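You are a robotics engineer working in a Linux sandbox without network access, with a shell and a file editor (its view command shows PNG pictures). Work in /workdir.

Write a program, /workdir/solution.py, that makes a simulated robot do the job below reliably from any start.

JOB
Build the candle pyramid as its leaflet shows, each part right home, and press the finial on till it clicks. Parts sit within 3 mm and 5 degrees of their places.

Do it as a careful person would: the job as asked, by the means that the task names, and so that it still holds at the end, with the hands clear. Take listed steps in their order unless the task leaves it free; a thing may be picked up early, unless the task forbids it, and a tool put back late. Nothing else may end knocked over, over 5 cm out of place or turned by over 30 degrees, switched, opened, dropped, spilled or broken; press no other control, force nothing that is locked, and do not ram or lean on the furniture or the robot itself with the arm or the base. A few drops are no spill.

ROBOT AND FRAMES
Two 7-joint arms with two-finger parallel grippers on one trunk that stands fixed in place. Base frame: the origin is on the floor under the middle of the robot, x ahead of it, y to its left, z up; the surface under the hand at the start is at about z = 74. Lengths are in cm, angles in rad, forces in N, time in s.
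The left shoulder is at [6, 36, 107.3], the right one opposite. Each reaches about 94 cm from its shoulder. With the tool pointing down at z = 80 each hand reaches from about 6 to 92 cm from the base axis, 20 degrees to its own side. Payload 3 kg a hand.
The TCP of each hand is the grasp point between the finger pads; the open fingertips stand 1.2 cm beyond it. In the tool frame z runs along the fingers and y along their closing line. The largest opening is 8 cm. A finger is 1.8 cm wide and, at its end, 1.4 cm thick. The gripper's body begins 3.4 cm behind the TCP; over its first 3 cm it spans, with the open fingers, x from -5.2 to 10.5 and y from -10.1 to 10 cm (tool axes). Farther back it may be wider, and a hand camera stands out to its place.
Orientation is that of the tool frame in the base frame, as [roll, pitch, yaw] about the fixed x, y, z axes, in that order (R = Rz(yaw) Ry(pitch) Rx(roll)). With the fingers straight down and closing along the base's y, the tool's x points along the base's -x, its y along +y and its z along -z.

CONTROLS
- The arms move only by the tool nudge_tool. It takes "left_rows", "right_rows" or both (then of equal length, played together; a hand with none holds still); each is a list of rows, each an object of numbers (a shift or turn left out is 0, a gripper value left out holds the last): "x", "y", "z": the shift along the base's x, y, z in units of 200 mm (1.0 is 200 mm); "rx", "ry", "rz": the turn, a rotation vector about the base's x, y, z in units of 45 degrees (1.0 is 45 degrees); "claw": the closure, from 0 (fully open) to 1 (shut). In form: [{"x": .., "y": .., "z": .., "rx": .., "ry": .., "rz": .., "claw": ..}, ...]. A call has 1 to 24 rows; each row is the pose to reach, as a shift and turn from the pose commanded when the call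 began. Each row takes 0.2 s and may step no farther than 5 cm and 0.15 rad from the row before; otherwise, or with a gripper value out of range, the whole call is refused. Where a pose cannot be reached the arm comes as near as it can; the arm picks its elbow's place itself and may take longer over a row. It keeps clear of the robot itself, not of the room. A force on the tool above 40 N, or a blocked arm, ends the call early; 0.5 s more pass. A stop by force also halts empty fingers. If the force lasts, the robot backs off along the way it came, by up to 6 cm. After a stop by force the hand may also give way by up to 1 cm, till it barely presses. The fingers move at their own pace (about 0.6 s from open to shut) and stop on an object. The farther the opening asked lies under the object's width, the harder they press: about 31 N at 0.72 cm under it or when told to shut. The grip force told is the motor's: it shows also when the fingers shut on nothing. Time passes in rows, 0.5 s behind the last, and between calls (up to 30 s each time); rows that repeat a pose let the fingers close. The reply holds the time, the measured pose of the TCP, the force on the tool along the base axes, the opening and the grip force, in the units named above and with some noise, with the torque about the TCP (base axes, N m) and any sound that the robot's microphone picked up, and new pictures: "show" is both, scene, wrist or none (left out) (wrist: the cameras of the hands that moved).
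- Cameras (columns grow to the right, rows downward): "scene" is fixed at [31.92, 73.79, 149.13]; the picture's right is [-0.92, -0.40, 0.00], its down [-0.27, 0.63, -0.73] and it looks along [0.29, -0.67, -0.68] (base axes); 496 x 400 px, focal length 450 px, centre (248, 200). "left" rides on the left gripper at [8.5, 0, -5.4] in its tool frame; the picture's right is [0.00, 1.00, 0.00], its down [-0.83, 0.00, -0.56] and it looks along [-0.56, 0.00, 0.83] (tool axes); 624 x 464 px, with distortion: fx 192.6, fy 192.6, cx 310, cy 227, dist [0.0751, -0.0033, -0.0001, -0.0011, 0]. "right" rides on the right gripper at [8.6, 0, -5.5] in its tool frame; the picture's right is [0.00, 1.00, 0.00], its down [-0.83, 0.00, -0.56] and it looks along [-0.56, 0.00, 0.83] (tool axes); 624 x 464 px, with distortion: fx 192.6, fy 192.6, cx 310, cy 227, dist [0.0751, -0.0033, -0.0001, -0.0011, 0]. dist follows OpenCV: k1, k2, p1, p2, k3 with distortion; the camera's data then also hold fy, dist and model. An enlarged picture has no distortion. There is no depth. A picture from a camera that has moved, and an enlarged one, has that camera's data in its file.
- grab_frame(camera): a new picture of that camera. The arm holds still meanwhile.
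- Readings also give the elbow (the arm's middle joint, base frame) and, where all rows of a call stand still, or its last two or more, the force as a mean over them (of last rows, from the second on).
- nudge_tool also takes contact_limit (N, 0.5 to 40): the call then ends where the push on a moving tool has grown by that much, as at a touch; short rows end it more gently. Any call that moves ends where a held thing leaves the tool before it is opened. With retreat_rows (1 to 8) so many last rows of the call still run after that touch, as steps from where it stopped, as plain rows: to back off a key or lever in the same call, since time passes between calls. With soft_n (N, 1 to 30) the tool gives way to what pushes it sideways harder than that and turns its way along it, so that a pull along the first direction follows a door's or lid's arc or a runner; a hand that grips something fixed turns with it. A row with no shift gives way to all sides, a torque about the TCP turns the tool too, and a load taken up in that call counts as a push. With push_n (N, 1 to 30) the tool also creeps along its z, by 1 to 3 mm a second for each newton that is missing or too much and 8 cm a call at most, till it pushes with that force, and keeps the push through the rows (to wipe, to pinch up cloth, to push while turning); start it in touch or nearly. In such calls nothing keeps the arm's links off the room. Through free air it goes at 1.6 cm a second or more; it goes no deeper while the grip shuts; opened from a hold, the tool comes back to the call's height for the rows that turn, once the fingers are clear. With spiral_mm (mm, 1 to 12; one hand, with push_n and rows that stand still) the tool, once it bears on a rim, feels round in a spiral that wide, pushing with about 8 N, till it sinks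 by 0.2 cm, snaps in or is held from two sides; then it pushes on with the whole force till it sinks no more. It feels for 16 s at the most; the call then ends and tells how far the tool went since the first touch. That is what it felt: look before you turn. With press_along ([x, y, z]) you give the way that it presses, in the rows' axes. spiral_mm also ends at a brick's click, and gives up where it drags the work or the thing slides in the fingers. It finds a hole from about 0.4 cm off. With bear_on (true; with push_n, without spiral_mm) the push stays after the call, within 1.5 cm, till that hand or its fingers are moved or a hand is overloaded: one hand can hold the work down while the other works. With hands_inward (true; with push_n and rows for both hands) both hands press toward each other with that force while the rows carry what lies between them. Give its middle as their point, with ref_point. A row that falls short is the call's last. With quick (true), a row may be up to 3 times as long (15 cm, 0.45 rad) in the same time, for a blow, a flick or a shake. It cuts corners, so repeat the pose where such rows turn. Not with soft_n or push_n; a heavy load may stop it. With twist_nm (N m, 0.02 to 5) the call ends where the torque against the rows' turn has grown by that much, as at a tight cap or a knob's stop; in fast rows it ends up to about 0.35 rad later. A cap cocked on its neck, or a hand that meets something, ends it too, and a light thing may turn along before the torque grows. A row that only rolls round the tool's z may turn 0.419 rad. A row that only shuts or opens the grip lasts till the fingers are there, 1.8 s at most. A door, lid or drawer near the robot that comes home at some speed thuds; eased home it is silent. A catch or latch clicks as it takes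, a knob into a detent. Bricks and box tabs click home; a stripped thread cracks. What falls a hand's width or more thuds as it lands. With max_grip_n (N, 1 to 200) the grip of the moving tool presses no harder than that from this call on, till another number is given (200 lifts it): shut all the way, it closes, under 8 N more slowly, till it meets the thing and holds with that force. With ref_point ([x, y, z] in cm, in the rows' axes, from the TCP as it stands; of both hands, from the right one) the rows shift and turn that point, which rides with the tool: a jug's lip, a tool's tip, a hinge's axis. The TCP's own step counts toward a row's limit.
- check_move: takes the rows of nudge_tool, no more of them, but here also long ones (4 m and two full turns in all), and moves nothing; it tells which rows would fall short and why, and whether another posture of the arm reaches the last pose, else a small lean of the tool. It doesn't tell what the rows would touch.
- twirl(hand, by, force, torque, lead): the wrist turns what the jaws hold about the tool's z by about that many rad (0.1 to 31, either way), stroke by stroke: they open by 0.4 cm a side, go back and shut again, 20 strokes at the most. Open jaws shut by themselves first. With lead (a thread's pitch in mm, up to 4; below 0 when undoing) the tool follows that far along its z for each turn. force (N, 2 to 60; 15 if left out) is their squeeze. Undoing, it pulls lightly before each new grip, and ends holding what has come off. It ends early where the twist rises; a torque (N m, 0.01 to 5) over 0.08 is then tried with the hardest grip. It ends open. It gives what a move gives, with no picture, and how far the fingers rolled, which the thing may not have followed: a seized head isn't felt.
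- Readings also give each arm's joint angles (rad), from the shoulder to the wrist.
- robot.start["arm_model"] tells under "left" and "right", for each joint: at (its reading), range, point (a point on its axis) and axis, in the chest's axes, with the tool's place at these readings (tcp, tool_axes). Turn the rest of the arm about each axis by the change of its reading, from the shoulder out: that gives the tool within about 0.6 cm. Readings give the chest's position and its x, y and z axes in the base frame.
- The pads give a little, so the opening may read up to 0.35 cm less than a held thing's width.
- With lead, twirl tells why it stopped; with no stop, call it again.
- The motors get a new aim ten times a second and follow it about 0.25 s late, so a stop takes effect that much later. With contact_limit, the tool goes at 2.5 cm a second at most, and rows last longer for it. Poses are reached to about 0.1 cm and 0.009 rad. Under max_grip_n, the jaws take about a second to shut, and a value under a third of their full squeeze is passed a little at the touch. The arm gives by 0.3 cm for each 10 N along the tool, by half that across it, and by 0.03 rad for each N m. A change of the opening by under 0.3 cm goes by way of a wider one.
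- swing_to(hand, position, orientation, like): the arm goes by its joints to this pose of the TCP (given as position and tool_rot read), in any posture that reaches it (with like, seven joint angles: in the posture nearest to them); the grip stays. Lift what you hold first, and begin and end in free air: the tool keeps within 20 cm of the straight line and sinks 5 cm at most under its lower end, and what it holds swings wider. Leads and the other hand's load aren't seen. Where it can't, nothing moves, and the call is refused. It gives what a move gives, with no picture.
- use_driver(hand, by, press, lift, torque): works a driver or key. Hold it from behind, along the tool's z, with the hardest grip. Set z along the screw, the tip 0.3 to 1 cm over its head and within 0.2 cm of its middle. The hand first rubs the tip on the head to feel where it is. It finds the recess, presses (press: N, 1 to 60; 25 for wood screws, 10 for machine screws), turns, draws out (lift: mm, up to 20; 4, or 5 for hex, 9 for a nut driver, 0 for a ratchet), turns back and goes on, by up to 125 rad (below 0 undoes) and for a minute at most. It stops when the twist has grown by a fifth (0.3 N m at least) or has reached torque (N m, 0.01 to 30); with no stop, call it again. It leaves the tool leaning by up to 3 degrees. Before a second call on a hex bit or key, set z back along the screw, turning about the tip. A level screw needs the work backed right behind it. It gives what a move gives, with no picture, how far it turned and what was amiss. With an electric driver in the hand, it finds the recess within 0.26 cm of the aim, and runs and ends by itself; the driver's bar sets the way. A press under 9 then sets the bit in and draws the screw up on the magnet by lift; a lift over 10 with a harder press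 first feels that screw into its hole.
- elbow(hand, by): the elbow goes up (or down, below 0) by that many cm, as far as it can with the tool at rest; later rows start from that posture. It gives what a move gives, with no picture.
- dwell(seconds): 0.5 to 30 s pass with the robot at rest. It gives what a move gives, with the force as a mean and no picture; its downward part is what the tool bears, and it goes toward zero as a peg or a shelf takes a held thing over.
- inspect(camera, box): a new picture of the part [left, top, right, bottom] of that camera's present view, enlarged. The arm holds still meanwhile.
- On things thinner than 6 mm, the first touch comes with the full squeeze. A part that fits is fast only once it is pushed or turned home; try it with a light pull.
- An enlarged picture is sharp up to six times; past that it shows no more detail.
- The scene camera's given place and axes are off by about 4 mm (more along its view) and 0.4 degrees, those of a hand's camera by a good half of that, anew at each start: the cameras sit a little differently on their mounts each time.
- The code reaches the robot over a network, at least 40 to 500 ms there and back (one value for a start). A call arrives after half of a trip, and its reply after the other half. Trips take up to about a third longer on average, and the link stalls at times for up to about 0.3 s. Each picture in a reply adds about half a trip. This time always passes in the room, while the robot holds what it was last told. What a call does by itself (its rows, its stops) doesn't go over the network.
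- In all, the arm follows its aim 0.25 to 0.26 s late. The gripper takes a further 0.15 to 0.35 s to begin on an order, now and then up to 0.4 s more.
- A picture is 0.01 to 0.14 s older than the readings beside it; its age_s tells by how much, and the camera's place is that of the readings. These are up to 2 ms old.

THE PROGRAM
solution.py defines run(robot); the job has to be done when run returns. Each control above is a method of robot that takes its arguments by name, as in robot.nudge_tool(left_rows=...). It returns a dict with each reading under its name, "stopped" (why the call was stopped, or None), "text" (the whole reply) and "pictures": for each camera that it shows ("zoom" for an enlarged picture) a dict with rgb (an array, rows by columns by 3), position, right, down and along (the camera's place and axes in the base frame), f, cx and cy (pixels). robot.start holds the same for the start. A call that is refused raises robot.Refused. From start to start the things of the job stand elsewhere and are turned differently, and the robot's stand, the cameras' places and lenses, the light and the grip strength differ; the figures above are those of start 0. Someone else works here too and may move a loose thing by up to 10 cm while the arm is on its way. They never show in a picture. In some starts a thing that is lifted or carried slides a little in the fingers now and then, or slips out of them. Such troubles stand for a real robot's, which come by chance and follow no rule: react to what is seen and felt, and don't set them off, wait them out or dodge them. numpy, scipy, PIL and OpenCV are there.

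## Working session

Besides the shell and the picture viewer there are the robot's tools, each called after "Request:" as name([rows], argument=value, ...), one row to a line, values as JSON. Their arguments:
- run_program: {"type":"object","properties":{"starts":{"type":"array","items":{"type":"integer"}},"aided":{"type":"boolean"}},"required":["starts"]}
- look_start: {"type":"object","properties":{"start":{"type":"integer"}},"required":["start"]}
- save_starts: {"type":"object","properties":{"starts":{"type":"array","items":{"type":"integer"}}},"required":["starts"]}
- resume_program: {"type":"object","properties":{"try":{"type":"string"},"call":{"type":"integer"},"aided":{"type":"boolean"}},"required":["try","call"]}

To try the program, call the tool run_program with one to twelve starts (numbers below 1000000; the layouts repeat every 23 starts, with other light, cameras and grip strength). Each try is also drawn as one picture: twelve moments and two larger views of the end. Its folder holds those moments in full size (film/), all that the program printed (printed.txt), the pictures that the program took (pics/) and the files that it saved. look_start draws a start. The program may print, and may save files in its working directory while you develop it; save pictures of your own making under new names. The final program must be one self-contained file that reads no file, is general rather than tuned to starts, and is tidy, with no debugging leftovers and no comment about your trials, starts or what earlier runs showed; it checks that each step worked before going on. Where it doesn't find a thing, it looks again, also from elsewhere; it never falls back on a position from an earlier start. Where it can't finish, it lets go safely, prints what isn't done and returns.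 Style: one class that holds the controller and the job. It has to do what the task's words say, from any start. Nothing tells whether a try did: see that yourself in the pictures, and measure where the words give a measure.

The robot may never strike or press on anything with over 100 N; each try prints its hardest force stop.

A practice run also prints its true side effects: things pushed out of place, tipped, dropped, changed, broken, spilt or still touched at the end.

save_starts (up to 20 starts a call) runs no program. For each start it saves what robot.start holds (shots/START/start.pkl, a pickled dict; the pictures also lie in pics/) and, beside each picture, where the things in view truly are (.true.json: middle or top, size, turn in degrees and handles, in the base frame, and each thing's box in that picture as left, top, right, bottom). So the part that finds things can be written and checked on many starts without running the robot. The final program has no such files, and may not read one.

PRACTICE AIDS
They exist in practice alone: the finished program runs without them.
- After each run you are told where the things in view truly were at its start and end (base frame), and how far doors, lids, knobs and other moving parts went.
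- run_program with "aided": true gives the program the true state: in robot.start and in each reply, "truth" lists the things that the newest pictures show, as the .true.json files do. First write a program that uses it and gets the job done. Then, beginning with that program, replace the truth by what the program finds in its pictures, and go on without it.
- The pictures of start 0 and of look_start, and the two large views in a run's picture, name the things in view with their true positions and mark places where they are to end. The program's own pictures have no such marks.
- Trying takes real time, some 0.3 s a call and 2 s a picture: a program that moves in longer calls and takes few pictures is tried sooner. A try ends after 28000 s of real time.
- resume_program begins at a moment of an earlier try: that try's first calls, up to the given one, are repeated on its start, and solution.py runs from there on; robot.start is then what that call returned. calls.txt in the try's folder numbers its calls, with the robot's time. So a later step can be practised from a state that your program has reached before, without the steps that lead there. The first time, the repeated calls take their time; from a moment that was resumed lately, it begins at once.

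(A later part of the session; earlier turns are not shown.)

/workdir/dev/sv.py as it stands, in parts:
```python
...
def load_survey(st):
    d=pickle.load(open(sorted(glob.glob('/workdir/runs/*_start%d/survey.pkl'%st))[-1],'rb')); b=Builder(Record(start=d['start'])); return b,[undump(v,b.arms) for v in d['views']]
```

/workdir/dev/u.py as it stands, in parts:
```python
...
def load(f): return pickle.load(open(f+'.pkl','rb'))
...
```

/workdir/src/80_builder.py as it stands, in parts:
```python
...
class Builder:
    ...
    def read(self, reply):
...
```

```bash
cd /workdir && cat dev/build.sh dev/load.py dev/sv.py dev/tail_survey.py dev/t_stock.py dev/mock0.py dev/exp_assembly.py dev/tile.py
```

```text
#!/bin/bash
# build.sh [dev-tail ...] : concatenates src (and dev tails) into solution.py
cd /workdir; cat src/*.py "$@" > solution.py; python -c "import ast;ast.parse(open('solution.py').read())" && wc -l solution.py
import glob,pickle,time,sys,os
_src=''.join(open(_f).read() for _f in sorted(glob.glob('/workdir/src/*.py'))); _f='/tmp/all_%d.py'%(hash(_src)%1); open(_f,'w').write(_src); exec(compile(_src,_f,'exec'))
np.set_printoptions(suppress=True,precision=2,linewidth=170)
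def P(x,y,z,yaw=0,roll=0,pitch=0):
    T=np.eye(4);T[:3,3]=x,y,z;T[:3,:3]=Rotation.from_euler('xyz',np.radians([roll,pitch,yaw])).as_matrix();return T
def show(T): return '(%.2f %.2f %.2f | %.1f %.1f %.1f)'%(*T[:3,3],*np.degrees(Rotation.from_matrix(T[:3,:3]).as_euler('xyz')))
def draw(v,bodies,s=1,others=(),colour=(255,255,0),im=None):
    if im is None: im=np.ascontiguousarray(cv2.resize(v.image[:,:,::-1],None,fx=s,fy=s,interpolation=cv2.INTER_CUBIC))
    for shape,place in bodies:
        i=outline_points(shape,place,v.place[:3,3],[*others,*v.hands],700); u,_=pixels_of(v,moved(place,shape.edges[i,0]))
        for a in (u+.5)*s-.5:
            if abs(a).max()<5000: cv2.circle(im,(int(a[0]*16),int(a[1]*16)),11,colour,-1,cv2.LINE_AA,4)
    return im
def sheet(ims,cols,f='/tmp/a.png',w=468):
    o=[]
    for im in ims:
        h=int(w*464/624); s=min(w/im.shape[1],h/im.shape[0]); im=cv2.resize(im,None,fx=s,fy=s,interpolation=cv2.INTER_AREA if s<1 else cv2.INTER_CUBIC); c=np.zeros((h,w,3),np.uint8); c[:im.shape[0],:im.shape[1]]=im[:h,:w]; o.append(c)
    while len(o)%cols:o.append(o[0]*0)
    cv2.imwrite(f,np.vstack([np.hstack(o[i:i+cols]) for i in range(0,len(o),cols)]))
exec(open('/workdir/dev/load.py').read())
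def undump(d,arms):
    a=[a for a in arms if a.name==d['arm']][0]
    return Record(arm=a,reading=d['reading'],given=d['given'],place=d.get('place',d['given']),f=d['f'],centre=d['centre'],image=cv2.imdecode(d['png'],1),codes=None,ridges=None,hands=[((FINGER,PALM,FITTINGS)[k],p) for k,p in d['hands']])
def load_survey(st):
    d=pickle.load(open(sorted(glob.glob('/workdir/runs/*_start%d/survey.pkl'%st))[-1],'rb')); b=Builder(Record(start=d['start'])); return b,[undump(v,b.arms) for v in d['views']]


import pickle, time
def dump_view(v):
    return dict(arm=v.arm.name,reading=v.reading,given=v.given,f=v.f,centre=v.centre,png=cv2.imencode('.png',v.image)[1],hands=[(0 if s is FINGER else 1 if s is PALM else 2,p) for s,p in v.hands])
def run(robot):
    b=Builder(robot); views=b.overview()
    # rough base: darkest reddish blob
    for a in b.arms: a.tone=table_tone([v for v in views if v.arm is a])
    for v in views:
        v.codes=colour_codes(v,v.arm.tone); v.ridges=ridge_maps(v); v.clear=painted(v,v.hands)==0; v.clear[[0,-1]]=v.clear[:,[0,-1]]=False; v.claimed=np.zeros(v.clear.shape,np.uint16)
    area=(abs(MAP_SPOTS[...,0]-68)<25)&(abs(MAP_SPOTS[...,1]-5)<30)
    T=guesses(BASE,views,np.full(MAP_SHAPE,74,np.float32),area,6)[0]; p=T[:3,3]+3*UP
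    b.clutter[MAP_SPOTS[...,0]>86]=104
    eyes=[p+40*UP]
    for a in b.arms:
        for k in range(2):
            ok=b.take_post(a,p,eyes,b.balls(b.other(a))); eyes.append((a.tool@a.lens.mount)[:3,3]); views.append(b.snap(a,p,11))
            print(a.name,ok,np.round(eyes[-1]-p),np.round(a.joints,1),end='; ')
        b.park(a)
    # leaflet
    a=b.arms[1]; b.travel(a,pointing((62,-20,104),0,.5)); views.append(b.snap(a,np.array([92,-20,87.]),24))
    pickle.dump(dict(views=[dump_view(v) for v in views],start={k:v for k,v in robot.start.items()}),open('survey.pkl','wb'))
    # small corrections
    out=[]
    for tgt in (pointing((60,-10,100),.5,.3),pointing((70,-20,101),-.5,0)):
        b.travel(a,tgt); e=[]
        for k in range(4):
            e.append(np.round(10*(a.tool[:3,3]-tgt[:3,3]),1).tolist()+[round(1000*turn_between(a.tool,tgt))]); b.nudge(a,np.array([tgt]*2))
        b.move(a,raised(tgt,-2),.15,contact_limit=4); e.append(np.round(10*(a.tool[:3,3]-tgt[:3,3]),1).tolist())
        out.append(e)
    print(str(out).replace(' ',''),'cpu %.0f'%time.process_time())
exec(open('/workdir/dev/sv.py').read())
_jf=judged_fit; LOG=[]
def judged_fit(shape,*a,**k):
    f=_jf(shape,*a,**k); LOG.append((shape,f)); return f
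def stock(st,verbose=True):
    b,vs=load_survey(st); near=vs[8:12]; vs=vs[:8]; t=time.process_time(); LOG.clear()
    for a in b.arms: a.tone=table_tone([v for v in vs if v.arm is a])
    mark_known(vs,[]); b.table=table_cells(vs,74); b.search(BASE,vs,b.table); base=b.things[0]
    base.place=calibrate(b.arms,vs,base.place); c0=[np.r_[a.correction[:3,3],100*turn_of(a.correction)] for a in b.arms]
    b.take_stock(vs); t=time.process_time()-t
    o=[]
    for k in [BASE,VANE_TRAY,CANDLE_TRAY,LEAFLET]+STEPS:
        mine=[f for s,f in LOG if s is k.shape]; th=b.all_of(k)
        got=[f.score for f in mine if any(f.place is x.place for x in th)] or [max([f.score for f in mine],default=0)]
        false=[f.score for f in mine if all(length(moved(f.place,k.shape.middle)-moved(x.place,k.shape.middle))>1.5 for x in th)]
        o.append('%s%s %d/%d'%('!!!!' if b.missing(k) else '',k.name[:4],100*min(got),100*max(false,default=0)))
    print(st,'%.1fs'%t,*o,sep='|')
    if verbose:
        for v in near: v.place=shifted(v.given@v.arm.correction,v.arm.shift)
        B=calibrate(b.arms,vs+near,base.place)
        for a,c in zip(b.arms,c0): print('   ',c,np.r_[a.correction[:3,3],100*turn_of(a.correction)],a.shift,a.bias)
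        print('   ',show(base.place),show(B),np.array(fit_shape(BASE.shape,B,vs+near,[],.1,FLAT).qualities))
    return b,vs
def top(b):
    h=b.heights(); im=cv2.applyColorMap(np.uint8(np.clip(np.sqrt((h-74).clip(0))*55,0,255)),cv2.COLORMAP_VIRIDIS); im[~b.table]//=2; im[b.clutter>74.3,2]=255
    return im[60:380][::-1,::-1]
if __name__=='__main__':
    ims=[]
    for st in map(int,sys.argv[2:]):
        b,vs=stock(st,sys.argv[1]=='v'); ims.append(top(b)); pickle.dump(dict(things=[(t.kind.name,t.place) for t in b.things],clutter=b.clutter,table=b.table),open('/workdir/dev/lay%d.pkl'%(st%23),'wb'))
    while len(ims)%3: ims.append(ims[0]*0)
    cv2.imwrite('/tmp/a.png',np.vstack([np.hstack(ims[i:i+3]) for i in range(0,len(ims),3)]))
exec(open('/workdir/solution.py').read())
class Fake:
    Refused=ValueError
    def __init__(s): s.start=pickle.load(open('/workdir/shots/0/start.pkl','rb')); s.r=dict(s.start); s.arms={h:make_arm(h,s.start) for h in('left','right')}
    def nudge_tool(s,left_rows=None,right_rows=None,**k):
        h='left' if left_rows else 'right'; rows=left_rows or right_rows; T=tool_pose(h,s.r); last=T; assert len(rows)<=24
        for r in rows:
            N=shifted(T,20*np.array([r['x'],r['y'],r['z']]),np.pi/4*np.array([r['rx'],r['ry'],r['rz']])); assert length(N[:3,3]-last[:3,3])<=5 and turn_between(N,last)<=.15; last=N
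        s.r[h+'_position']=N[:3,3]; s.r[h+'_tool_rot']=Rotation.from_matrix(N[:3,:3]).as_euler('xyz'); s.r[h+'_joint angles']=solve_arm(s.arms[h],N[None])[0][0]; print(h,len(rows),np.round(N[:3,3],1)); return s.r
    def inspect(s,camera,box):
        print(box); d=pickle.load(open('/workdir/runs/010_start0/s1.pkl','rb')); return {'pictures':{'zoom':d['pic']}}
os=__import__('os'); os.chdir('/tmp'); run(Fake())
def run(robot):
    c=Ctl2(robot); L,R='left','right'; rad=np.radians
    def up(h,z=104): c.go(h,[c.cmd[h][0][0],c.cmd[h][0][1],z])
    def say(n,h):
        t=c.last['text']; extra=[l[:230] for l in t.split('\n') if not l.startswith(('left_','right_','chest','t:','left joints','right joints','stopped in row')) and l.strip()]
        print(n,np.round(c.last[h+'_position'],2).tolist(),'F',c.last[h+'_force'],'T',c.last[h+'_torque'],'w',c.last[h+'_width'],'S' if c.last['stopped'] else '',*extra)
    def go(h,p=None,Rm=None,**kw):
        import io,contextlib
        with contextlib.redirect_stdout(io.StringIO()): return c.go(h,p,Rm,**kw)
    def pick(n,h,T,Rm,claw,back=8,z=104):
        T=np.array(T,float); go(h,[T[0],T[1],z],Rm,claw=claw); go(h,T+[0,0,back]); go(h,T+[0,0,1.5],hold=1); go(h,T,step=.5,hold=1,contact_limit=8); say(n+' at',h)
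        go(h,claw=1.0,hold=3); say(n+' shut',h); go(h,T+[0,0,2],step=1); up(h,z)
    def still(h,**kw):
        c.last=robot.nudge_tool(**{h+'_rows':[{}]*4},**kw); c.cmd[h]=(c.pose(h)[0],c.cmd[h][1])
    def put(n,h,T,Rm,depth,z=104,push=10):
        T=np.array(T,float); go(h,[T[0],T[1],z],Rm); go(h,T+[0,0,depth+1],hold=2); c.at(h,T+[0,0,-2],5,n+'_over')
        go(h,T-[0,0,.4],step=.3,contact_limit=4); say(n+' touch %.2f'%(c.last[h+'_position'][2]-T[2]),h); c.cmd[h]=(c.cmd[h][0],Rm)
        if c.last[h+'_position'][2]-T[2]>.35:
            still(h,push_n=push,spiral_mm=4); say(n+' spiral %.2f'%(c.last[h+'_position'][2]-T[2]),h)
        still(h,push_n=push); say(n+' push %.2f'%(c.last[h+'_position'][2]-T[2]),h)
    def pull(n,h):
        p=c.cmd[h][0].copy(); Rm=c.cmd[h][1]; go(h,p+[0,0,.8],step=.2,contact_limit=5,hold=2); say(n+' pull',h); go(h,p+[0,0,.1],Rm,step=.3,contact_limit=12)
    def twist(n,h,a=.3):
        Rm=c.cmd[h][1]; p=c.cmd[h][0]; go(h,p+[0,0,.1],Rot.from_rotvec([0,0,a]).as_matrix()@Rm,twist_nm=.15,hold=2); say(n+' twist %s'%c.last[h+'_tool_rot'],h); c.at(h,B+[0,0,4],8,n+'_tw'); go(h,p,Rm,twist_nm=.15)
    def leave(h,claw,z=104): go(h,claw=claw,hold=3); go(h,c.cmd[h][0]+[0,0,3],step=1.5); up(h,z)
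    def photo(n,h,yaw,zc=6,r=13,d=36): c.look(h,B+[0,0,zc],d,yaw,0.3,n,r)
    B=np.array([65.95,10.08,76.19]); HL,HR=[50,36,106],[50,-30,106]
    # finial
    go(L,HL)
    pick('fin',R,[51.7,-.45,75.5],down(np.pi/2,-rad(45)),.45)
    c.at(R,c.cmd[R][0],2.5,'fin_own')
    go(R,[49,-35,95],down(0,rad(45))); go(R,[49,-35,78],hold=1); go(R,[49,-35,75.8],step=.3,contact_limit=4); say('fin down',R); FZ=c.last['right_position'][2]
    leave(R,.45); c.look(R,[49,-35,75],22,0,0,'fin_stand',3); go(R,HR,down())
    # turntable
    pick('tt',L,[64.63,42.28,88.7],down(),.5,z=106)
    go(R,[52,-14,106],down(np.pi/2,0)); go(R,[52,-14,103],down(np.pi/2,0.97),hold=2)
    go(L,[52,20,112],down(-np.pi/2,.9),hold=2); c.at(R,c.cmd[L][0]+c.cmd[L][1][:,2]*13.8,5,'tt_under'); c.at(L,c.cmd[L][0]+c.cmd[L][1][:,2]*10,7,'tt_own')
    go(L,[52,20,110],down()); go(R,[52,-14,106],down(np.pi/2,0)); go(R,HR,down())
    put('tt',L,B+[0,0,13.99],down(rad(-18.3)),2.9,z=108); twist('tt',L); pull('tt',L); leave(L,.5); photo('a1',L,0)
    # acorn
    pick('acorn',L,[51.03,17.5,76.9],down(0,rad(35)),.4,z=100); c.at(L,c.cmd[L][0],3.5,'acorn_own')
    put('acorn',L,B+[-4,0,.96+2.9],down(0,rad(35)),1.2,z=100); pull('acorn',L)
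    go(L,claw=.45,hold=3); c.at(L,B+[-3,0,3],6,'a2'); go(L,c.cmd[L][0]+[-4,0,6]); up(L)
    # candles
    for i,(p,q,y) in enumerate([((76.25,30.43),(-6.59,5.53),-40),((76.57,35.94),(-6.59,-5.53),40)]):
        pick('candle',L,[*p,79.85],down(),.65,z=104); put(f'candle{i}',L,B+[*q,4.8+.17],down(rad(y)),1.5)
        if i==0: pull('candle',L)
        leave(L,.65)
    for i,(p,q,y) in enumerate([((63.74,31.22),(0,7.8),-50),((69.74,30.86),(0,-7.8),50)]):
        pick('pillar',L,[*p,87],down(),.55,z=108); put(f'pillar{i}',L,B+[*q,11.94-1.34],down(rad(y)),1.4,z=108)
        if i==0: pull('pillar',L)
        leave(L,.55,108)
    photo('a3',L,0); photo('a3b',L,-1); go(L,HL,down())
    a=rad(132.2)
    pick('bar',R,[73.85+4*np.cos(a),-27.8+4*np.sin(a),76.25],down(a),.4); c.at(R,c.cmd[R][0],5,'bar_own')
    put('bar',R,B+[0,4,11.01+1.37],down(np.pi/2),6.3); pull('bar',R); leave(R,.4); photo('a4',R,0.6,12)
    pick('hub',R,[60.01,-41.49,75.4],down(),0.0); c.at(R,c.cmd[R][0],4,'hub_own')
    put('hub',R,B+[0,0,14.27+1.4],down(rad(-16.1)),3); twist('hub',R); pull('hub',R); leave(R,0.0); photo('a5',R,0.3,16,5,22)
    pick('vane',R,[56.08,-9.17,77.9],down(-np.pi/2),.65); c.at(R,c.cmd[R][0],5,'vane_own')
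    go(L,[48,16,108],down(-np.pi/2,0)); go(L,[48,14,107],down(-np.pi/2,0.97),hold=2)
    for i,Rm in enumerate([down(0),down(0,.0)@Rot.from_euler('x',.9).as_matrix(),down(-np.pi/2),down(np.pi/2,.6)]):
        go(R,[48,-14,110],Rm,hold=2); c.at(L,c.cmd[R][0]+Rm@[-2.5,0,1],6,f'vane_h{i}'); c.at(L,c.cmd[R][0]+Rm@[1,0,1],2.5,f'vane_p{i}')
    go(R,[50,-14,106],down()); go(L,[48,16,108],down(-np.pi/2,0)); go(L,HL,down())
    put('vane',R,B+[0,-3.7,16.07+1.25],down(-np.pi/2),1.1); pull('vane',R); leave(R,.65); photo('a6',R,0.3,16,9,26)
    pick('fin',R,[49,-35,76.45],down(),.3); c.at(R,c.cmd[R][0],2.5,'fin_own2')
    put('fin',R,B+[0,0,16.07+2.45],down(0),1.2,push=8)
    for f in(14,20,28): still(R,push_n=f); say('fin %d'%f,R)
    pull('fin',R); leave(R,.3); photo('a7',R,0.3,16,7,24)
    V=Rot.from_euler('xyz',rad([-39.6,8,156.4])); G=np.array([76.19,-14.09,76.169])+V.apply([1.7,0,.57])
    for roll in(20,0):
        Rm=Rot.from_euler('xyz',rad([-roll,8,156.4])).as_matrix()@down(np.pi)
        T=G-.4*Rm[:,2]; go(R,[68,-18,102],down(0)); pick(f'loose{roll}',R,T,Rm,.55,z=86); say('held',R); c.at(R,c.cmd[R][0],5,f'loose{roll}_own')
        go(R,T+[0,0,2]); go(R,T,step=.3,contact_limit=3); leave(R,.55,90); c.at(R,G,7,f'loose{roll}_after')
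    go(R,HR,down())
import sys,cv2,numpy as np,os
# tile.py out cols [w] files...
out=sys.argv[1];cols=int(sys.argv[2]);w=int(sys.argv[3]);fs=sys.argv[4:]
ims=[]
for f in fs:
    im=cv2.imread(f); h=int(w*464/624); s=min(w/im.shape[1],h/im.shape[0])
    im=cv2.resize(im,None,fx=s,fy=s,interpolation=cv2.INTER_AREA if s<1 else cv2.INTER_CUBIC)
    c=np.zeros((h,w,3),np.uint8); c[:im.shape[0],:im.shape[1]]=im[:h,:w]
    cv2.putText(c,'/'.join(f.split('/')[-2:])[:-4][-30:],(3,13),0,0.45,(0,255,255),1); ims.append(c)
while len(ims)%cols: ims.append(np.zeros_like(ims[0]))
cv2.imwrite(out,np.vstack([np.hstack(ims[i:i+cols]) for i in range(0,len(ims),cols)]))
```

View /workdir/start0/pics/000_scene.png

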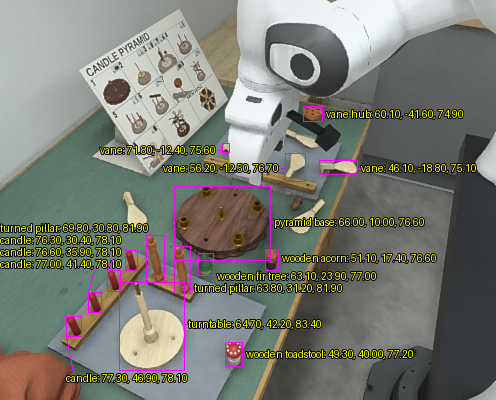

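```bash
cd /workdir && ls runs; cat runs/012_start0/printed.txt | cut -c1-260; ls runs/012_start0 runs/012_start0/film; ls runs/013_start12/pics
```

```text
003_start0
004_start0
005_start0
006_start3
007_start1
008_start1
009_start0
010_start0
010_start1
010_start10
010_start11
010_start2
010_start3
010_start4
010_start5
010_start6
010_start7
010_start8
010_start9
011_start0
012_start0
013_start12
013_start13
013_start14
013_start15
013_start16
013_start17
013_start18
013_start19
013_start20
013_start21
013_start22
013_start23
014_start16
014_start22
fin at [51.68, -0.51, 76.81] F [-1.5, -0.9, -0.2] T [-0.02, -0.01, 0.01] w 4.41 S
fin shut [51.58, -0.48, 76.81] F [0.4, 0.0, -0.4] T [-0.01, 0.03, 0.04] w 1.86 
fin down [49.11, -34.95, 76.36] F [-0.3, -1.0, 3.3] T [-0.07, -0.01, -0.01] w 1.87  right hand out of reach, approached as far as the arm can: row 8 (row 8: joint 5 at its end (1 is at the shoulder); short by 0.4 cm and 0.0 rad)
tt at [64.69, 42.41, 88.71] F [0.5, 0.0, 0.7] T [-0.03, -0.03, 0.03] w 3.99 
tt shut [64.68, 42.42, 88.69] F [0.0, 0.0, -0.6] T [0.03, -0.02, 0.01] w 1.11 
tt touch 2.76 [66.01, 10.12, 92.94] F [-0.7, -0.1, 0.6] T [-0.02, -0.04, -0.01] w 1.11 S
tt spiral 2.60 [66.0, 10.19, 92.78] F [-1.2, -0.3, 7.6] T [-0.15, 0.13, 0.01] w 1.11  the left tool went since the first touch: [0.0, 0.04, -0.16]
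tt push 2.60 [66.03, 10.18, 92.78] F [-1.5, -0.5, 10.1] T [-0.08, 0.11, -0.02] w 1.11 
tt twist [-3.138, 0.001, 3.122] [65.95, 10.24, 92.31] F [1.4, -1.6, -1.3] T [-0.25, -0.15, 0.02] w 1.11 
tt pull [65.98, 10.28, 93.03] F [0.4, 0.1, -0.8] T [-0.02, -0.02, -0.01] w 1.11 
acorn at [50.92, 17.68, 76.44] F [0.2, 1.1, 0.0] T [0.0, 0.02, -0.01] w 4.81 
acorn shut [50.92, 17.67, 76.39] F [0.1, -0.1, 0.3] T [0.03, 0.01, 0.01] w 2.64 
acorn touch -0.59 [61.86, 10.16, 79.46] F [-0.5, 0.0, -0.2] T [-0.02, 0.0, 0.0] w 2.64 S
acorn push -0.61 [61.95, 10.09, 79.44] F [-5.4, 1.0, 7.2] T [0.03, 0.01, 0.02] w 2.64 
acorn pull [62.13, 10.22, 79.87] F [-1.8, -0.1, -1.2] T [-0.02, 0.03, -0.02] w 2.64 
candle at [76.4, 30.4, 81.38] F [0.0, -0.8, 4.6] T [0.09, 0.29, 0.01] w 2.77 S
candle shut [76.38, 30.41, 81.41] F [-0.1, -0.6, 5.5] T [0.05, 0.4, 0.01] w 1.24 
candle0 touch 3.07 [59.37, 15.69, 84.23] F [-0.1, -0.2, -0.4] T [0.0, -0.02, 0.0] w 1.25 S stops so far: 1, the hardest at 40 N
candle0 spiral 3.09 [59.33, 15.66, 84.25] F [2.8, 0.5, 9.9] T [0.05, -0.2, 0.02] w 1.28  the left tool went since the first touch: [-0.08, -0.02, 0.01] stops so far: 1, the hardest at 40 N
candle0 push 3.08 [59.33, 15.66, 84.24] F [1.4, 1.1, 8.1] T [0.06, -0.08, 0.01] w 1.28  stops so far: 1, the hardest at 40 N
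candle pull [59.19, 15.73, 84.58] F [-0.4, -0.1, -0.4] T [0.0, -0.02, 0.01] w 1.28  stops so far: 1, the hardest at 40 N
candle at [76.49, 35.97, 79.38] F [0.9, 0.3, 0.1] T [0.04, 0.06, -0.02] w 2.78  stops so far: 1, the hardest at 40 N
candle shut [76.49, 35.98, 79.4] F [0.1, 0.4, 0.9] T [-0.02, -0.01, 0.02] w 1.34  stops so far: 1, the hardest at 40 N
candle1 touch 1.13 [59.16, 4.48, 82.29] F [-0.1, 0.5, 0.1] T [-0.04, 0.02, -0.01] w 1.34 S stops so far: 1, the hardest at 40 N
candle1 spiral -0.27 [59.34, 4.23, 80.89] F [-0.1, 0.6, 1.3] T [0.0, 0.0, 0.0] w 1.34 S the left tool went since the first touch: [0.18, -0.26, -1.4] stops so far: 1, the hardest at 40 N
candle1 push -0.28 [59.35, 4.22, 80.88] F [-2.1, 2.0, 10.3] T [0.06, 0.06, 0.02] w 1.34  stops so far: 1, the hardest at 40 N
pillar at [63.72, 31.13, 86.55] F [0.6, 0.8, 0.0] T [0.0, -0.02, 0.0] w 3.62  stops so far: 1, the hardest at 40 N
pillar shut [63.72, 31.14, 86.56] F [0.1, -0.1, -0.1] T [-0.03, 0.0, 0.0] w 1.73  stops so far: 1, the hardest at 40 N
pillar0 touch 0.89 [66.01, 17.89, 87.68] F [0.4, -0.6, 0.4] T [-0.01, -0.05, 0.04] w 1.73 S stops so far: 1, the hardest at 40 N
pillar0 spiral -0.55 [65.79, 17.62, 86.24] F [-0.1, -0.6, 0.1] T [0.01, 0.03, 0.02] w 1.73 S the left tool went since the first touch: [-0.24, -0.29, -1.46] stops so far: 1, the hardest at 40 N
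pillar0 push -0.56 [65.84, 17.57, 86.23] F [-1.0, 1.4, 8.5] T [0.12, 0.12, -0.04] w 1.73  stops so far: 1, the hardest at 40 N
pillar pull [65.8, 17.58, 86.57] F [0.6, 0.8, -0.4] T [-0.02, 0.02, 0.0] w 1.73  stops so far: 1, the hardest at 40 N
pillar at [69.73, 30.88, 86.53] F [0.2, 0.3, -0.3] T [-0.01, -0.01, -0.05] w 3.66  stops so far: 1, the hardest at 40 N
pillar shut [69.73, 30.88, 86.53] F [-0.3, -0.9, -0.2] T [-0.02, -0.02, -0.02] w 1.74  stops so far: 1, the hardest at 40 N
pillar1 touch 0.91 [65.91, 2.17, 87.7] F [-0.2, -0.6, -0.6] T [0.0, -0.01, 0.01] w 1.74 S stops so far: 1, the hardest at 40 N
pillar1 spiral -0.51 [65.95, 1.89, 86.28] F [-0.7, -0.3, 1.0] T [0.03, 0.04, -0.01] w 1.74 S the left tool went since the first touch: [0.07, -0.29, -1.39] stops so far: 1, the hardest at 40 N
pillar1 push -0.51 [65.97, 1.84, 86.28] F [-2.3, 1.9, 9.3] T [0.15, 0.14, 0.0] w 1.74  stops so far: 1, the hardest at 40 N
bar at [71.13, -24.9, 76.68] F [-0.1, -0.9, -0.1] T [0.01, -0.03, 0.0] w 4.79  stops so far: 1, the hardest at 40 N
bar shut [71.13, -24.9, 76.69] F [0.5, -0.5, -0.4] T [-0.01, -0.02, 0.0] w 2.34  stops so far: 1, the hardest at 40 N
bar touch 0.40 [65.97, 14.05, 88.97] F [0.1, 0.7, 1.4] T [-0.03, -0.02, -0.02] w 2.34 S stops so far: 1, the hardest at 40 N
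bar spiral 0.39 [66.0, 14.02, 88.96] F [-0.3, -0.1, 9.1] T [-0.08, 0.05, 0.0] w 2.34  the right tool went since the first touch: [0.0, -0.04, 0.0] stops so far: 1, the hardest at 40 N
bar push 0.39 [66.0, 14.03, 88.96] F [-0.9, 0.7, 9.9] T [-0.03, 0.07, 0.02] w 2.34  stops so far: 1, the hardest at 40 N
bar pull [65.96, 14.02, 89.18] F [0.2, -1.1, -0.6] T [0.04, -0.03, 0.02] w 2.34  stops so far: 1, the hardest at 40 N
hub at [60.03, -41.55, 75.22] F [-0.9, -0.1, 0.3] T [0.08, 0.02, 0.02] w 8.0 S stops so far: 1, the hardest at 40 N
hub shut [60.03, -41.55, 75.22] F [-0.8, -0.2, 0.1] T [-0.01, -0.02, -0.01] w 5.87  stops so far: 1, the hardest at 40 N
STOP stopped in row 7 (right hand): the held thing left the tool; the commanded pose is now the measured one
hub touch 2.76 [66.1, 10.15, 94.62] F [-0.6, 1.1, 0.1] T [0.01, 0.0, 0.02] w 0.0 S stops so far: 1, the hardest at 40 N
hub spiral 2.77 [66.1, 10.3, 94.63] F [-1.2, -0.3, 8.0] T [0.0, 0.04, -0.04] w 0.0  the right tool went since the first touch: [0.03, 0.16, 0.01] stops so far: 1, the hardest at 40 N
hub push 2.77 [66.14, 10.26, 94.63] F [0.2, -0.7, 10.0] T [-0.05, 0.04, 0.01] w 0.0  stops so far: 1, the hardest at 40 N
hub twist [3.138, 0.004, -3.126] [66.16, 10.28, 94.6] F [-0.8, -1.0, 7.9] T [-0.05, 0.03, 0.04] w 0.0  stops so far: 1, the hardest at 40 N
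hub pull [66.11, 10.24, 94.83] F [0.3, -0.2, 1.1] T [-0.03, -0.01, 0.02] w 0.0  stops so far: 1, the hardest at 40 N
vane at [55.95, -9.26, 77.92] F [0.6, -2.0, 2.5] T [-0.02, -0.09, -0.06] w 2.8 S stops so far: 1, the hardest at 40 N
vane shut [55.96, -9.23, 77.96] F [0.8, 0.0, 1.2] T [0.02, 0.0, -0.01] w 1.12  stops so far: 1, the hardest at 40 N
vane touch -0.39 [65.93, 6.41, 93.12] F [0.7, 0.5, 0.2] T [0.01, 0.03, -0.01] w 1.12  stops so far: 1, the hardest at 40 N
vane push -2.10 [65.96, 6.44, 91.41] F [-1.0, 0.1, -0.2] T [0.02, 0.0, -0.01] w 1.12  stops so far: 1, the hardest at 40 N
vane pull [65.97, 6.42, 92.2] F [0.4, 0.6, 0.0] T [-0.03, 0.0, 0.0] w 1.12  stops so far: 1, the hardest at 40 N
fin at [49.03, -35.1, 76.55] F [-0.9, 0.2, 0.2] T [0.01, 0.01, 0.03] w 5.62  stops so far: 1, the hardest at 40 N
fin shut [49.03, -35.11, 76.55] F [0.0, 0.3, -0.2] T [0.02, -0.01, 0.0] w 0.0  stops so far: 1, the hardest at 40 N
fin touch -0.09 [66.01, 10.04, 94.62] F [0.5, -0.4, -0.3] T [0.01, 0.0, 0.02] w 0.0 S stops so far: 1, the hardest at 40 N
fin push -0.09 [66.0, 10.07, 94.62] F [0.2, 0.0, 8.5] T [-0.01, -0.01, -0.01] w 0.0  stops so far: 1, the hardest at 40 N
fin 14 [66.02, 10.08, 94.62] F [-0.9, 0.1, 14.7] T [-0.05, 0.02, 0.03] w 0.0  stops so far: 1, the hardest at 40 N
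fin 20 [66.06, 10.09, 94.62] F [-1.2, -1.5, 20.7] T [-0.06, 0.04, -0.02] w 0.0  stops so far: 1, the hardest at 40 N
fin 28 [66.12, 10.14, 94.62] F [-2.1, -1.5, 27.3] T [-0.1, 0.03, -0.04] w 0.0  stops so far: 1, the hardest at 40 N
fin pull [65.99, 10.08, 94.62] F [0.2, 0.8, 16.0] T [-0.04, -0.02, -0.03] w 0.0  stops so far: 1, the hardest at 40 N
loose20 at [74.29, -13.95, 77.22] F [0.5, -0.6, 0.1] T [0.02, 0.03, 0.02] w 3.54 S stops so far: 1, the hardest at 40 N
loose20 shut [74.3, -13.95, 77.36] F [0.0, -0.2, 2.4] T [0.03, -0.01, -0.01] w 1.12  stops so far: 1, the hardest at 40 N
held [74.29, -13.91, 85.84] F [-0.4, 1.1, -1.1] T [-0.03, 0.02, 0.0] w 1.12  stops so far: 1, the hardest at 40 N
loose0 at [74.24, -13.51, 76.78] F [0.2, 0.2, 0.4] T [0.04, 0.03, 0.03] w 3.61  stops so far: 1, the hardest at 40 N
loose0 shut [74.23, -13.51, 76.77] F [0.2, -1.0, -0.4] T [-0.03, -0.03, -0.01] w 1.53  stops so far: 1, the hardest at 40 N
held [74.26, -13.47, 86.02] F [0.3, 0.2, 0.2] T [0.01, -0.01, 0.0] w 1.53  stops so far: 1, the hardest at 40 N
runs/012_start0:
a1.pkl
a1.png
a2.pkl
a2.png
a3.pkl
a3.png
a3b.pkl
a3b.png
a4.pkl
a4.png
a5.pkl
a5.png
a6.pkl
a6.png
a7.pkl
a7.png
acorn_over.pkl
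acorn_over.png
acorn_own.pkl
acorn_own.png
bar_over.pkl
bar_over.png
bar_own.pkl
bar_own.png
calls.txt
candle0_over.pkl
candle0_over.png
candle1_over.pkl
candle1_over.png
film
film.png
fin_over.pkl
fin_over.png
fin_own.pkl
fin_own.png
fin_own2.pkl
fin_own2.png
fin_stand.pkl
fin_stand.png
hub_over.pkl
hub_over.png
hub_own.pkl
hub_own.png
hub_tw.pkl
hub_tw.png
loose0_after.pkl
loose0_after.png
loose0_own.pkl
loose0_own.png
loose20_after.pkl
loose20_after.png
loose20_own.pkl
loose20_own.png
pics
pillar0_over.pkl
pillar0_over.png
pillar1_over.pkl
pillar1_over.png
printed.txt
solution.py
tt_over.pkl
tt_over.png
tt_own.pkl
tt_own.png
tt_tw.pkl
tt_tw.png
tt_under.pkl
tt_under.png
vane_h0.pkl
vane_h0.png
vane_h1.pkl
vane_h1.png
vane_h2.pkl
vane_h2.png
vane_h3.pkl
vane_h3.png
vane_over.pkl
vane_over.png
vane_own.pkl
vane_own.png
vane_p0.pkl
vane_p0.png
vane_p1.pkl
vane_p1.png
vane_p2.pkl
vane_p2.png
vane_p3.pkl
vane_p3.png

runs/012_start0/film:
00_0s.png
01_25s.png
02_47s.png
03_82s.png
04_105s.png
05_131s.png
06_166s.png
07_211s.png
08_264s.png
09_331s.png
10_430s.png
11_521s.png
000_left.json
000_left.png
000_right.json
000_right.png
000_scene.json
000_scene.png
002_zoom.json
002_zoom.png
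005_zoom.json
005_zoom.png
007_zoom.json
007_zoom.png
010_zoom.json
010_zoom.png
012_zoom.json
012_zoom.png
015_zoom.json
015_zoom.png
017_zoom.json
017_zoom.png
020_zoom.json
020_zoom.png
022_zoom.json
022_zoom.png
025_zoom.json
025_zoom.png
029_zoom.json
029_zoom.png
032_zoom.json
032_zoom.png
037_zoom.json
037_zoom.png
```

```bash
cd /workdir && export OMP_NUM_THREADS=1 && python - <<'E'
exec(open('dev/sv.py').read())
b,vs=load_survey(14)
cv2.imwrite('/tmp/leaf.png',cv2.resize(vs[-1].image[:,:,::-1],None,fx=2,fy=2,interpolation=cv2.INTER_CUBIC))
E
ls runs/010_start0
```

```text
calls.txt
film
film.png
leaf.pkl
leaf.png
pics
printed.txt
s0.pkl
s0.png
s1.pkl
s1.png
s2.pkl
s2.png
s3.pkl
s3.png
solution.py
```

View /tmp/a.png

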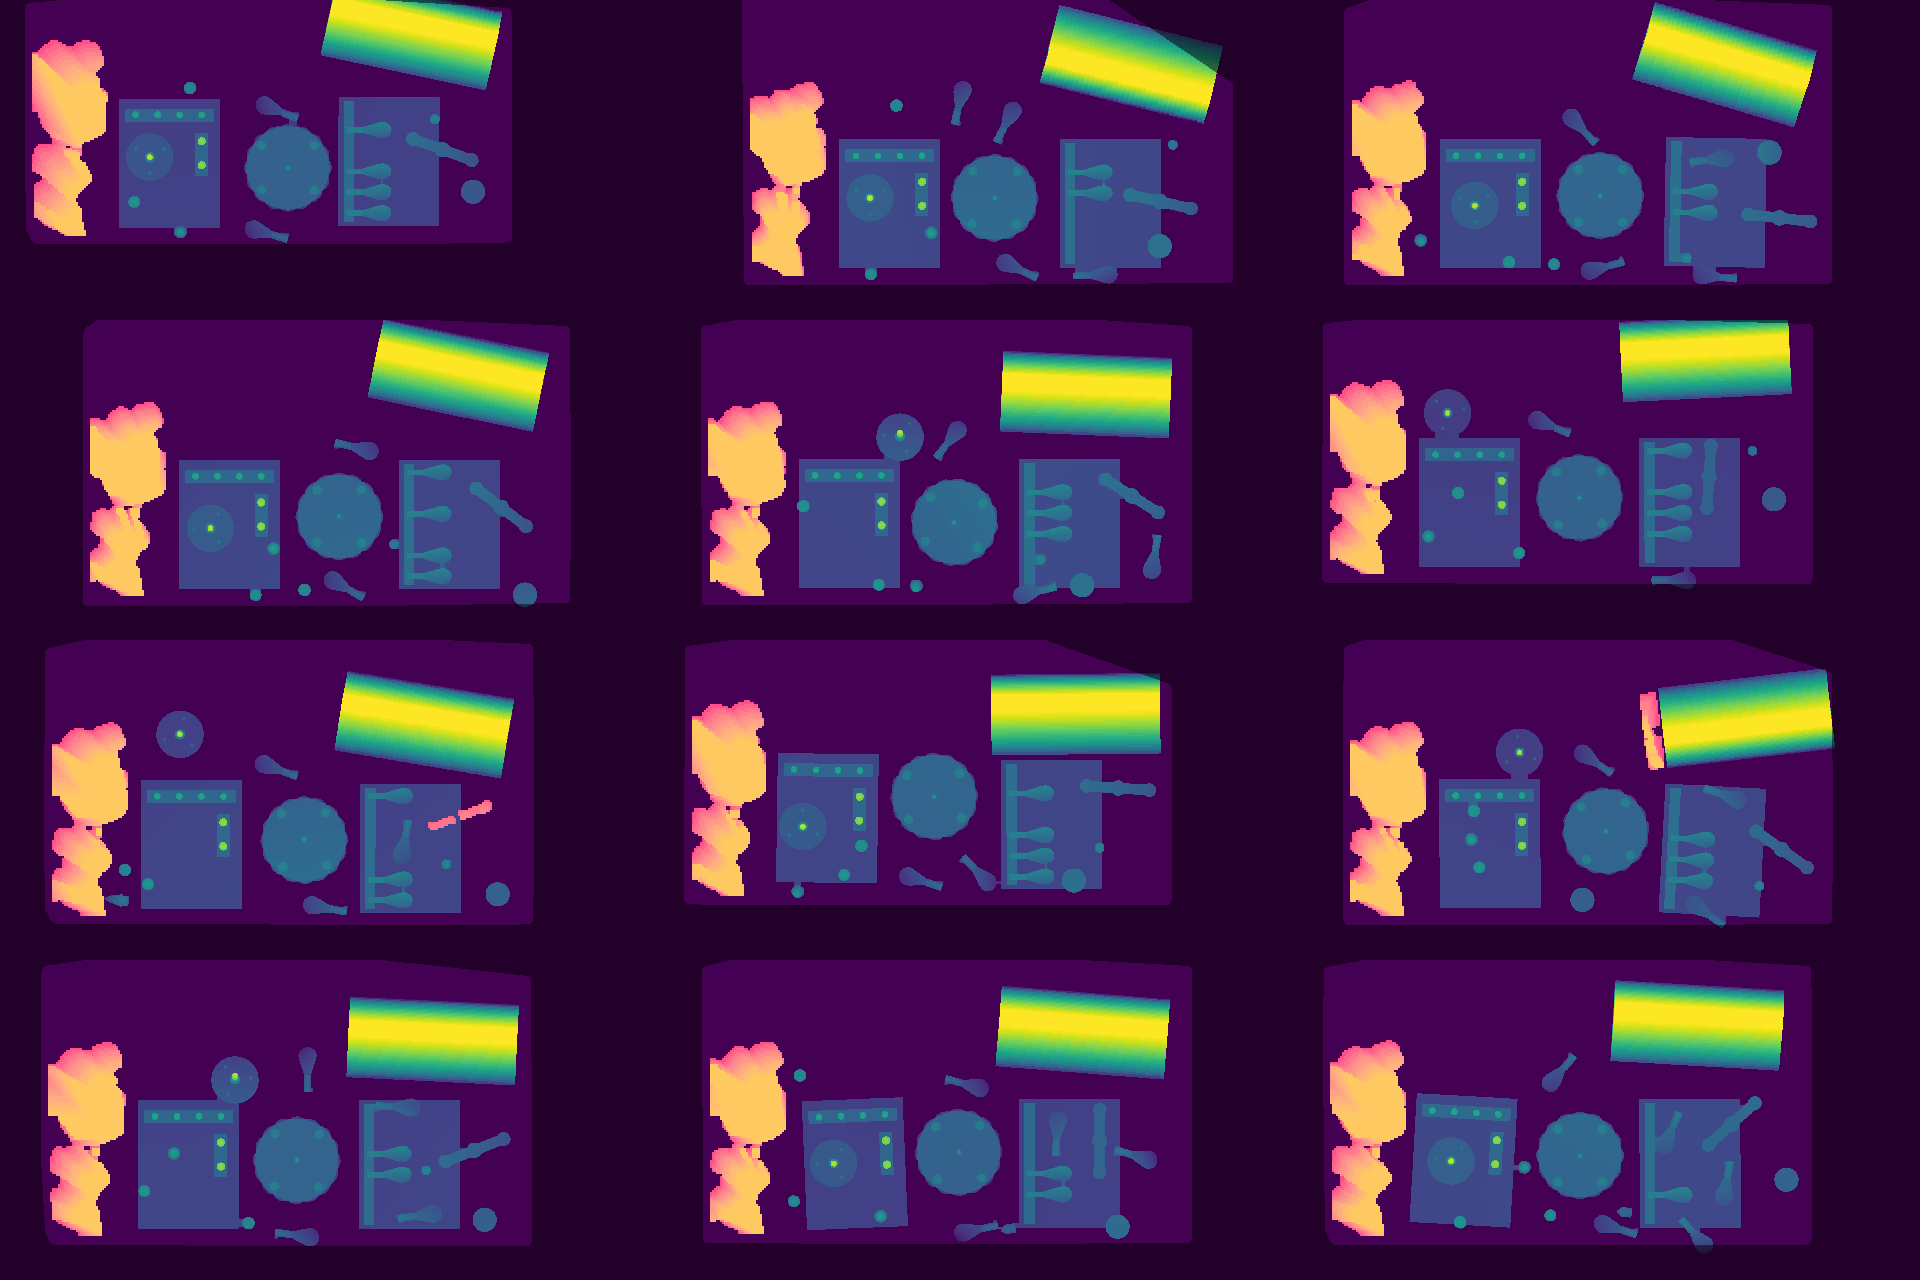

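View /workdir/runs/010_start0/leaf.png

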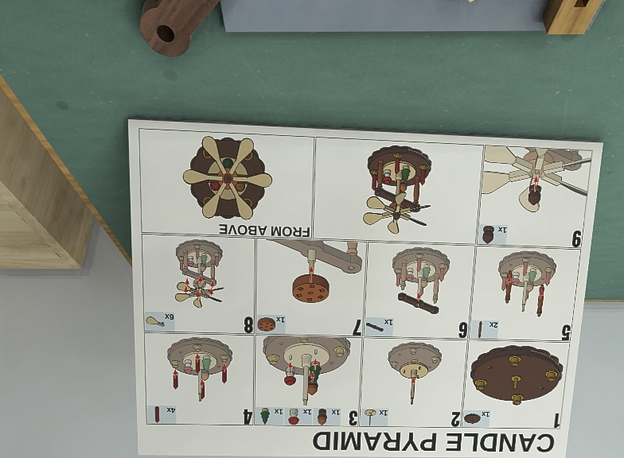

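```bash
cd /workdir && python dev/tile.py /tmp/b.png 3 520 runs/012_start0/{a3,a4,a5,vane_own,hub_own,bar_over}.png; cat runs/012_start0/calls.txt | head -20; python - <<'E'
import json
d=json.load(open('/workdir/shots/0/pics/000_scene.true.json')) if __import__('os').path.exists('/workdir/shots/0/pics/000_scene.true.json') else None
print(str(d)[:1500])
E
ls shots/0 shots/0/pics
```

```text
1 1.4 s nudge_tool
2 4.6 s nudge_tool
3 6.5 s nudge_tool
4 7.7 s nudge_tool
5 8.9 s nudge_tool
6 10.7 s nudge_tool
7 11.6 s nudge_tool
8 13.6 s nudge_tool
9 13.7 s inspect
10 18.6 s nudge_tool
11 20.4 s nudge_tool
12 22.6 s nudge_tool
13 24.9 s nudge_tool
14 25.9 s nudge_tool
15 28.0 s nudge_tool
16 30.0 s nudge_tool
17 30.1 s inspect
18 31.9 s nudge_tool
19 33.3 s nudge_tool
20 34.5 s nudge_tool
{'time_s': 0.0, 'things': [{'name': 'pyramid base', 'centre': [66.0, 10.0, 76.6], 'size': [21.4, 21.4, 5.2], 'yaw': -90.0, 'tilt': 0, 'foot_top_z': [74.0, 79.2], 'box': [174, 186, 270, 260]}, {'name': 'turntable', 'centre': [64.7, 42.2, 83.4], 'size': [11.6, 11.6, 17.0], 'yaw': -71.0, 'tilt': 0, 'foot_top_z': [74.9, 91.9], 'box': [119, 282, 184, 370]}, {'name': 'wooden fir tree', 'centre': [63.1, 23.9, 77.0], 'size': [3.0, 3.0, 6.0], 'yaw': -2.0, 'tilt': 0, 'foot_top_z': [74.0, 80.0], 'box': [198, 253, 213, 275]}, {'name': 'wooden toadstool', 'centre': [49.3, 40.0, 77.2], 'size': [2.9, 2.9, 4.6], 'yaw': 90.0, 'tilt': 0, 'foot_top_z': [74.9, 79.4], 'box': [225, 342, 242, 366]}, {'name': 'wooden acorn', 'centre': [51.1, 17.4, 76.6], 'size': [2.8, 2.8, 5.2], 'yaw': 68.0, 'tilt': 0, 'foot_top_z': [74.0, 79.2], 'box': [265, 249, 278, 270]}, {'name': 'candle', 'centre': [77.3, 46.9, 78.1], 'size': [1.4, 1.4, 6.5], 'yaw': -93.0, 'tilt': 0, 'foot_top_z': [74.9, 81.4], 'box': [66, 316, 81, 336]}, {'name':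 'candle', 'centre': [77.0, 41.4, 78.1], 'size': [1.4, 1.4, 6.5], 'yaw': -93.0, 'tilt': 0, 'foot_top_z': [74.9, 81.4], 'box': [88, 292, 101, 312]}, {'name': 'candle', 'centre': [76.6, 35.9, 78.1], 'size': [1.4, 1.4, 6.5], 'yaw': -93.0, 'tilt': 0, 'foot_top_z': [74.9, 81.4], 'box': [107, 270, 120, 291]}, {'name': 'candle', 'centre': [76.3, 30.4, 78.1], 'size': [1.4, 1.4, 6.5], 'yaw': -93.0, 'tilt': 0, 'foot_top_z': [74.9, 81.4], 'box': [125, 250, 137, 270]}, {'name': 'turned pillar', '
shots/0:
pics
start.pkl

shots/0/pics:
000_left.json
000_left.png
000_left.true.json
000_right.json
000_right.png
000_right.true.json
000_scene.json
000_scene.png
000_scene.true.json
```

View /tmp/b.png

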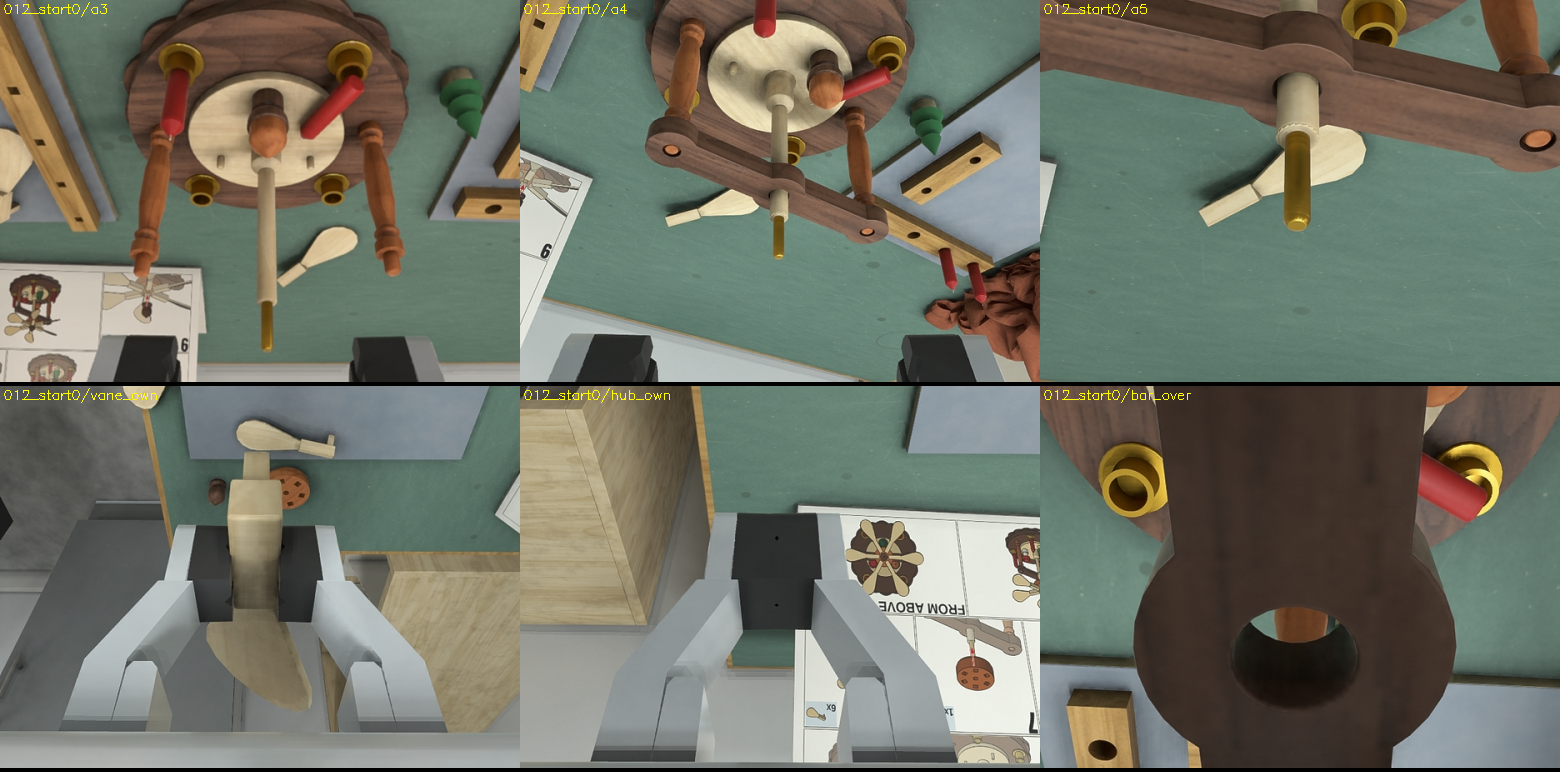

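```bash
cd /workdir && python - <<'E'
import json
for s in range(23):
    d=json.load(open(f'/workdir/shots/{s}/pics/000_scene.true.json'))
    o=[]
    for t in d['things']:
        if t['name']=='pyramid base': o.insert(0,f"base {t['centre']} yaw {t['yaw']} tilt {t['tilt']} {t['foot_top_z']}")
        elif t['tilt'] and t['name']!='vane': o.append(f"{t['name'][-6:]}:{t['tilt']}")
    print(s,*o)
E
```

```text
0 base [66.0, 10.0, 76.6] yaw -90.0 tilt 0 [74.0, 79.2]
1 base [67.2, 9.6, 76.6] yaw -91.0 tilt 0 [74.0, 79.2]
2 base [64.7, 9.3, 76.6] yaw -169.0 tilt 0 [74.0, 79.2] ge bar:6
3 base [66.2, 6.4, 76.6] yaw -83.0 tilt 0 [74.0, 79.2] dstool:82
4 base [70.4, 8.8, 76.6] yaw -86.0 tilt 0 [74.0, 79.2]
5 base [75.1, -0.2, 76.6] yaw 93.0 tilt 0 [74.0, 79.2]
6 base [62.8, 15.6, 76.6] yaw -178.0 tilt 0 [74.0, 79.2] ne hub:17
7 base [76.2, 1.7, 76.6] yaw -87.0 tilt 0 [74.0, 79.2] dstool:84 ge bar:5
8 base [58.2, 5.9, 76.6] yaw -88.0 tilt 0 [74.0, 79.2] ge bar:4
9 base [66.0, 5.0, 76.6] yaw -90.0 tilt 0 [74.0, 79.2]
10 base [66.0, 10.0, 76.6] yaw -90.0 tilt 0 [74.0, 79.2]
11 base [65.6, -3.4, 76.6] yaw -89.0 tilt 0 [74.0, 79.2] r tree:107
12 base [72.8, 13.0, 76.6] yaw -180.0 tilt 0 [74.0, 79.2] ge bar:5
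13 base [65.5, -3.6, 76.6] yaw -91.0 tilt 0 [74.0, 79.2] ge bar:6
14 base [66.0, 5.0, 76.6] yaw -90.0 tilt 0 [74.0, 79.2] ge bar:4 ne hub:15
15 base [66.0, 0.0, 76.6] yaw -90.0 tilt 0 [74.0, 79.2] ge bar:6
16 base [64.3, 6.4, 76.6] yaw 173.0 tilt 0 [74.0, 79.2] ntable:5 ge bar:5
17 base [70.2, 10.1, 76.6] yaw -88.0 tilt 0 [74.0, 79.2]
18 base [65.2, 9.3, 76.6] yaw -89.0 tilt 0 [74.0, 79.2] r tree:107
19 base [75.8, 11.4, 76.6] yaw 2.0 tilt 0 [74.0, 79.2] ge bar:4
20 base [67.1, 3.6, 76.6] yaw -85.0 tilt 0 [74.0, 79.2] ge bar:4
21 base [65.0, 10.6, 76.6] yaw -91.0 tilt 0 [74.0, 79.2] ntable:5 ge bar:4
22 base [66.7, 5.2, 76.6] yaw -88.0 tilt 0 [74.0, 79.2]
```

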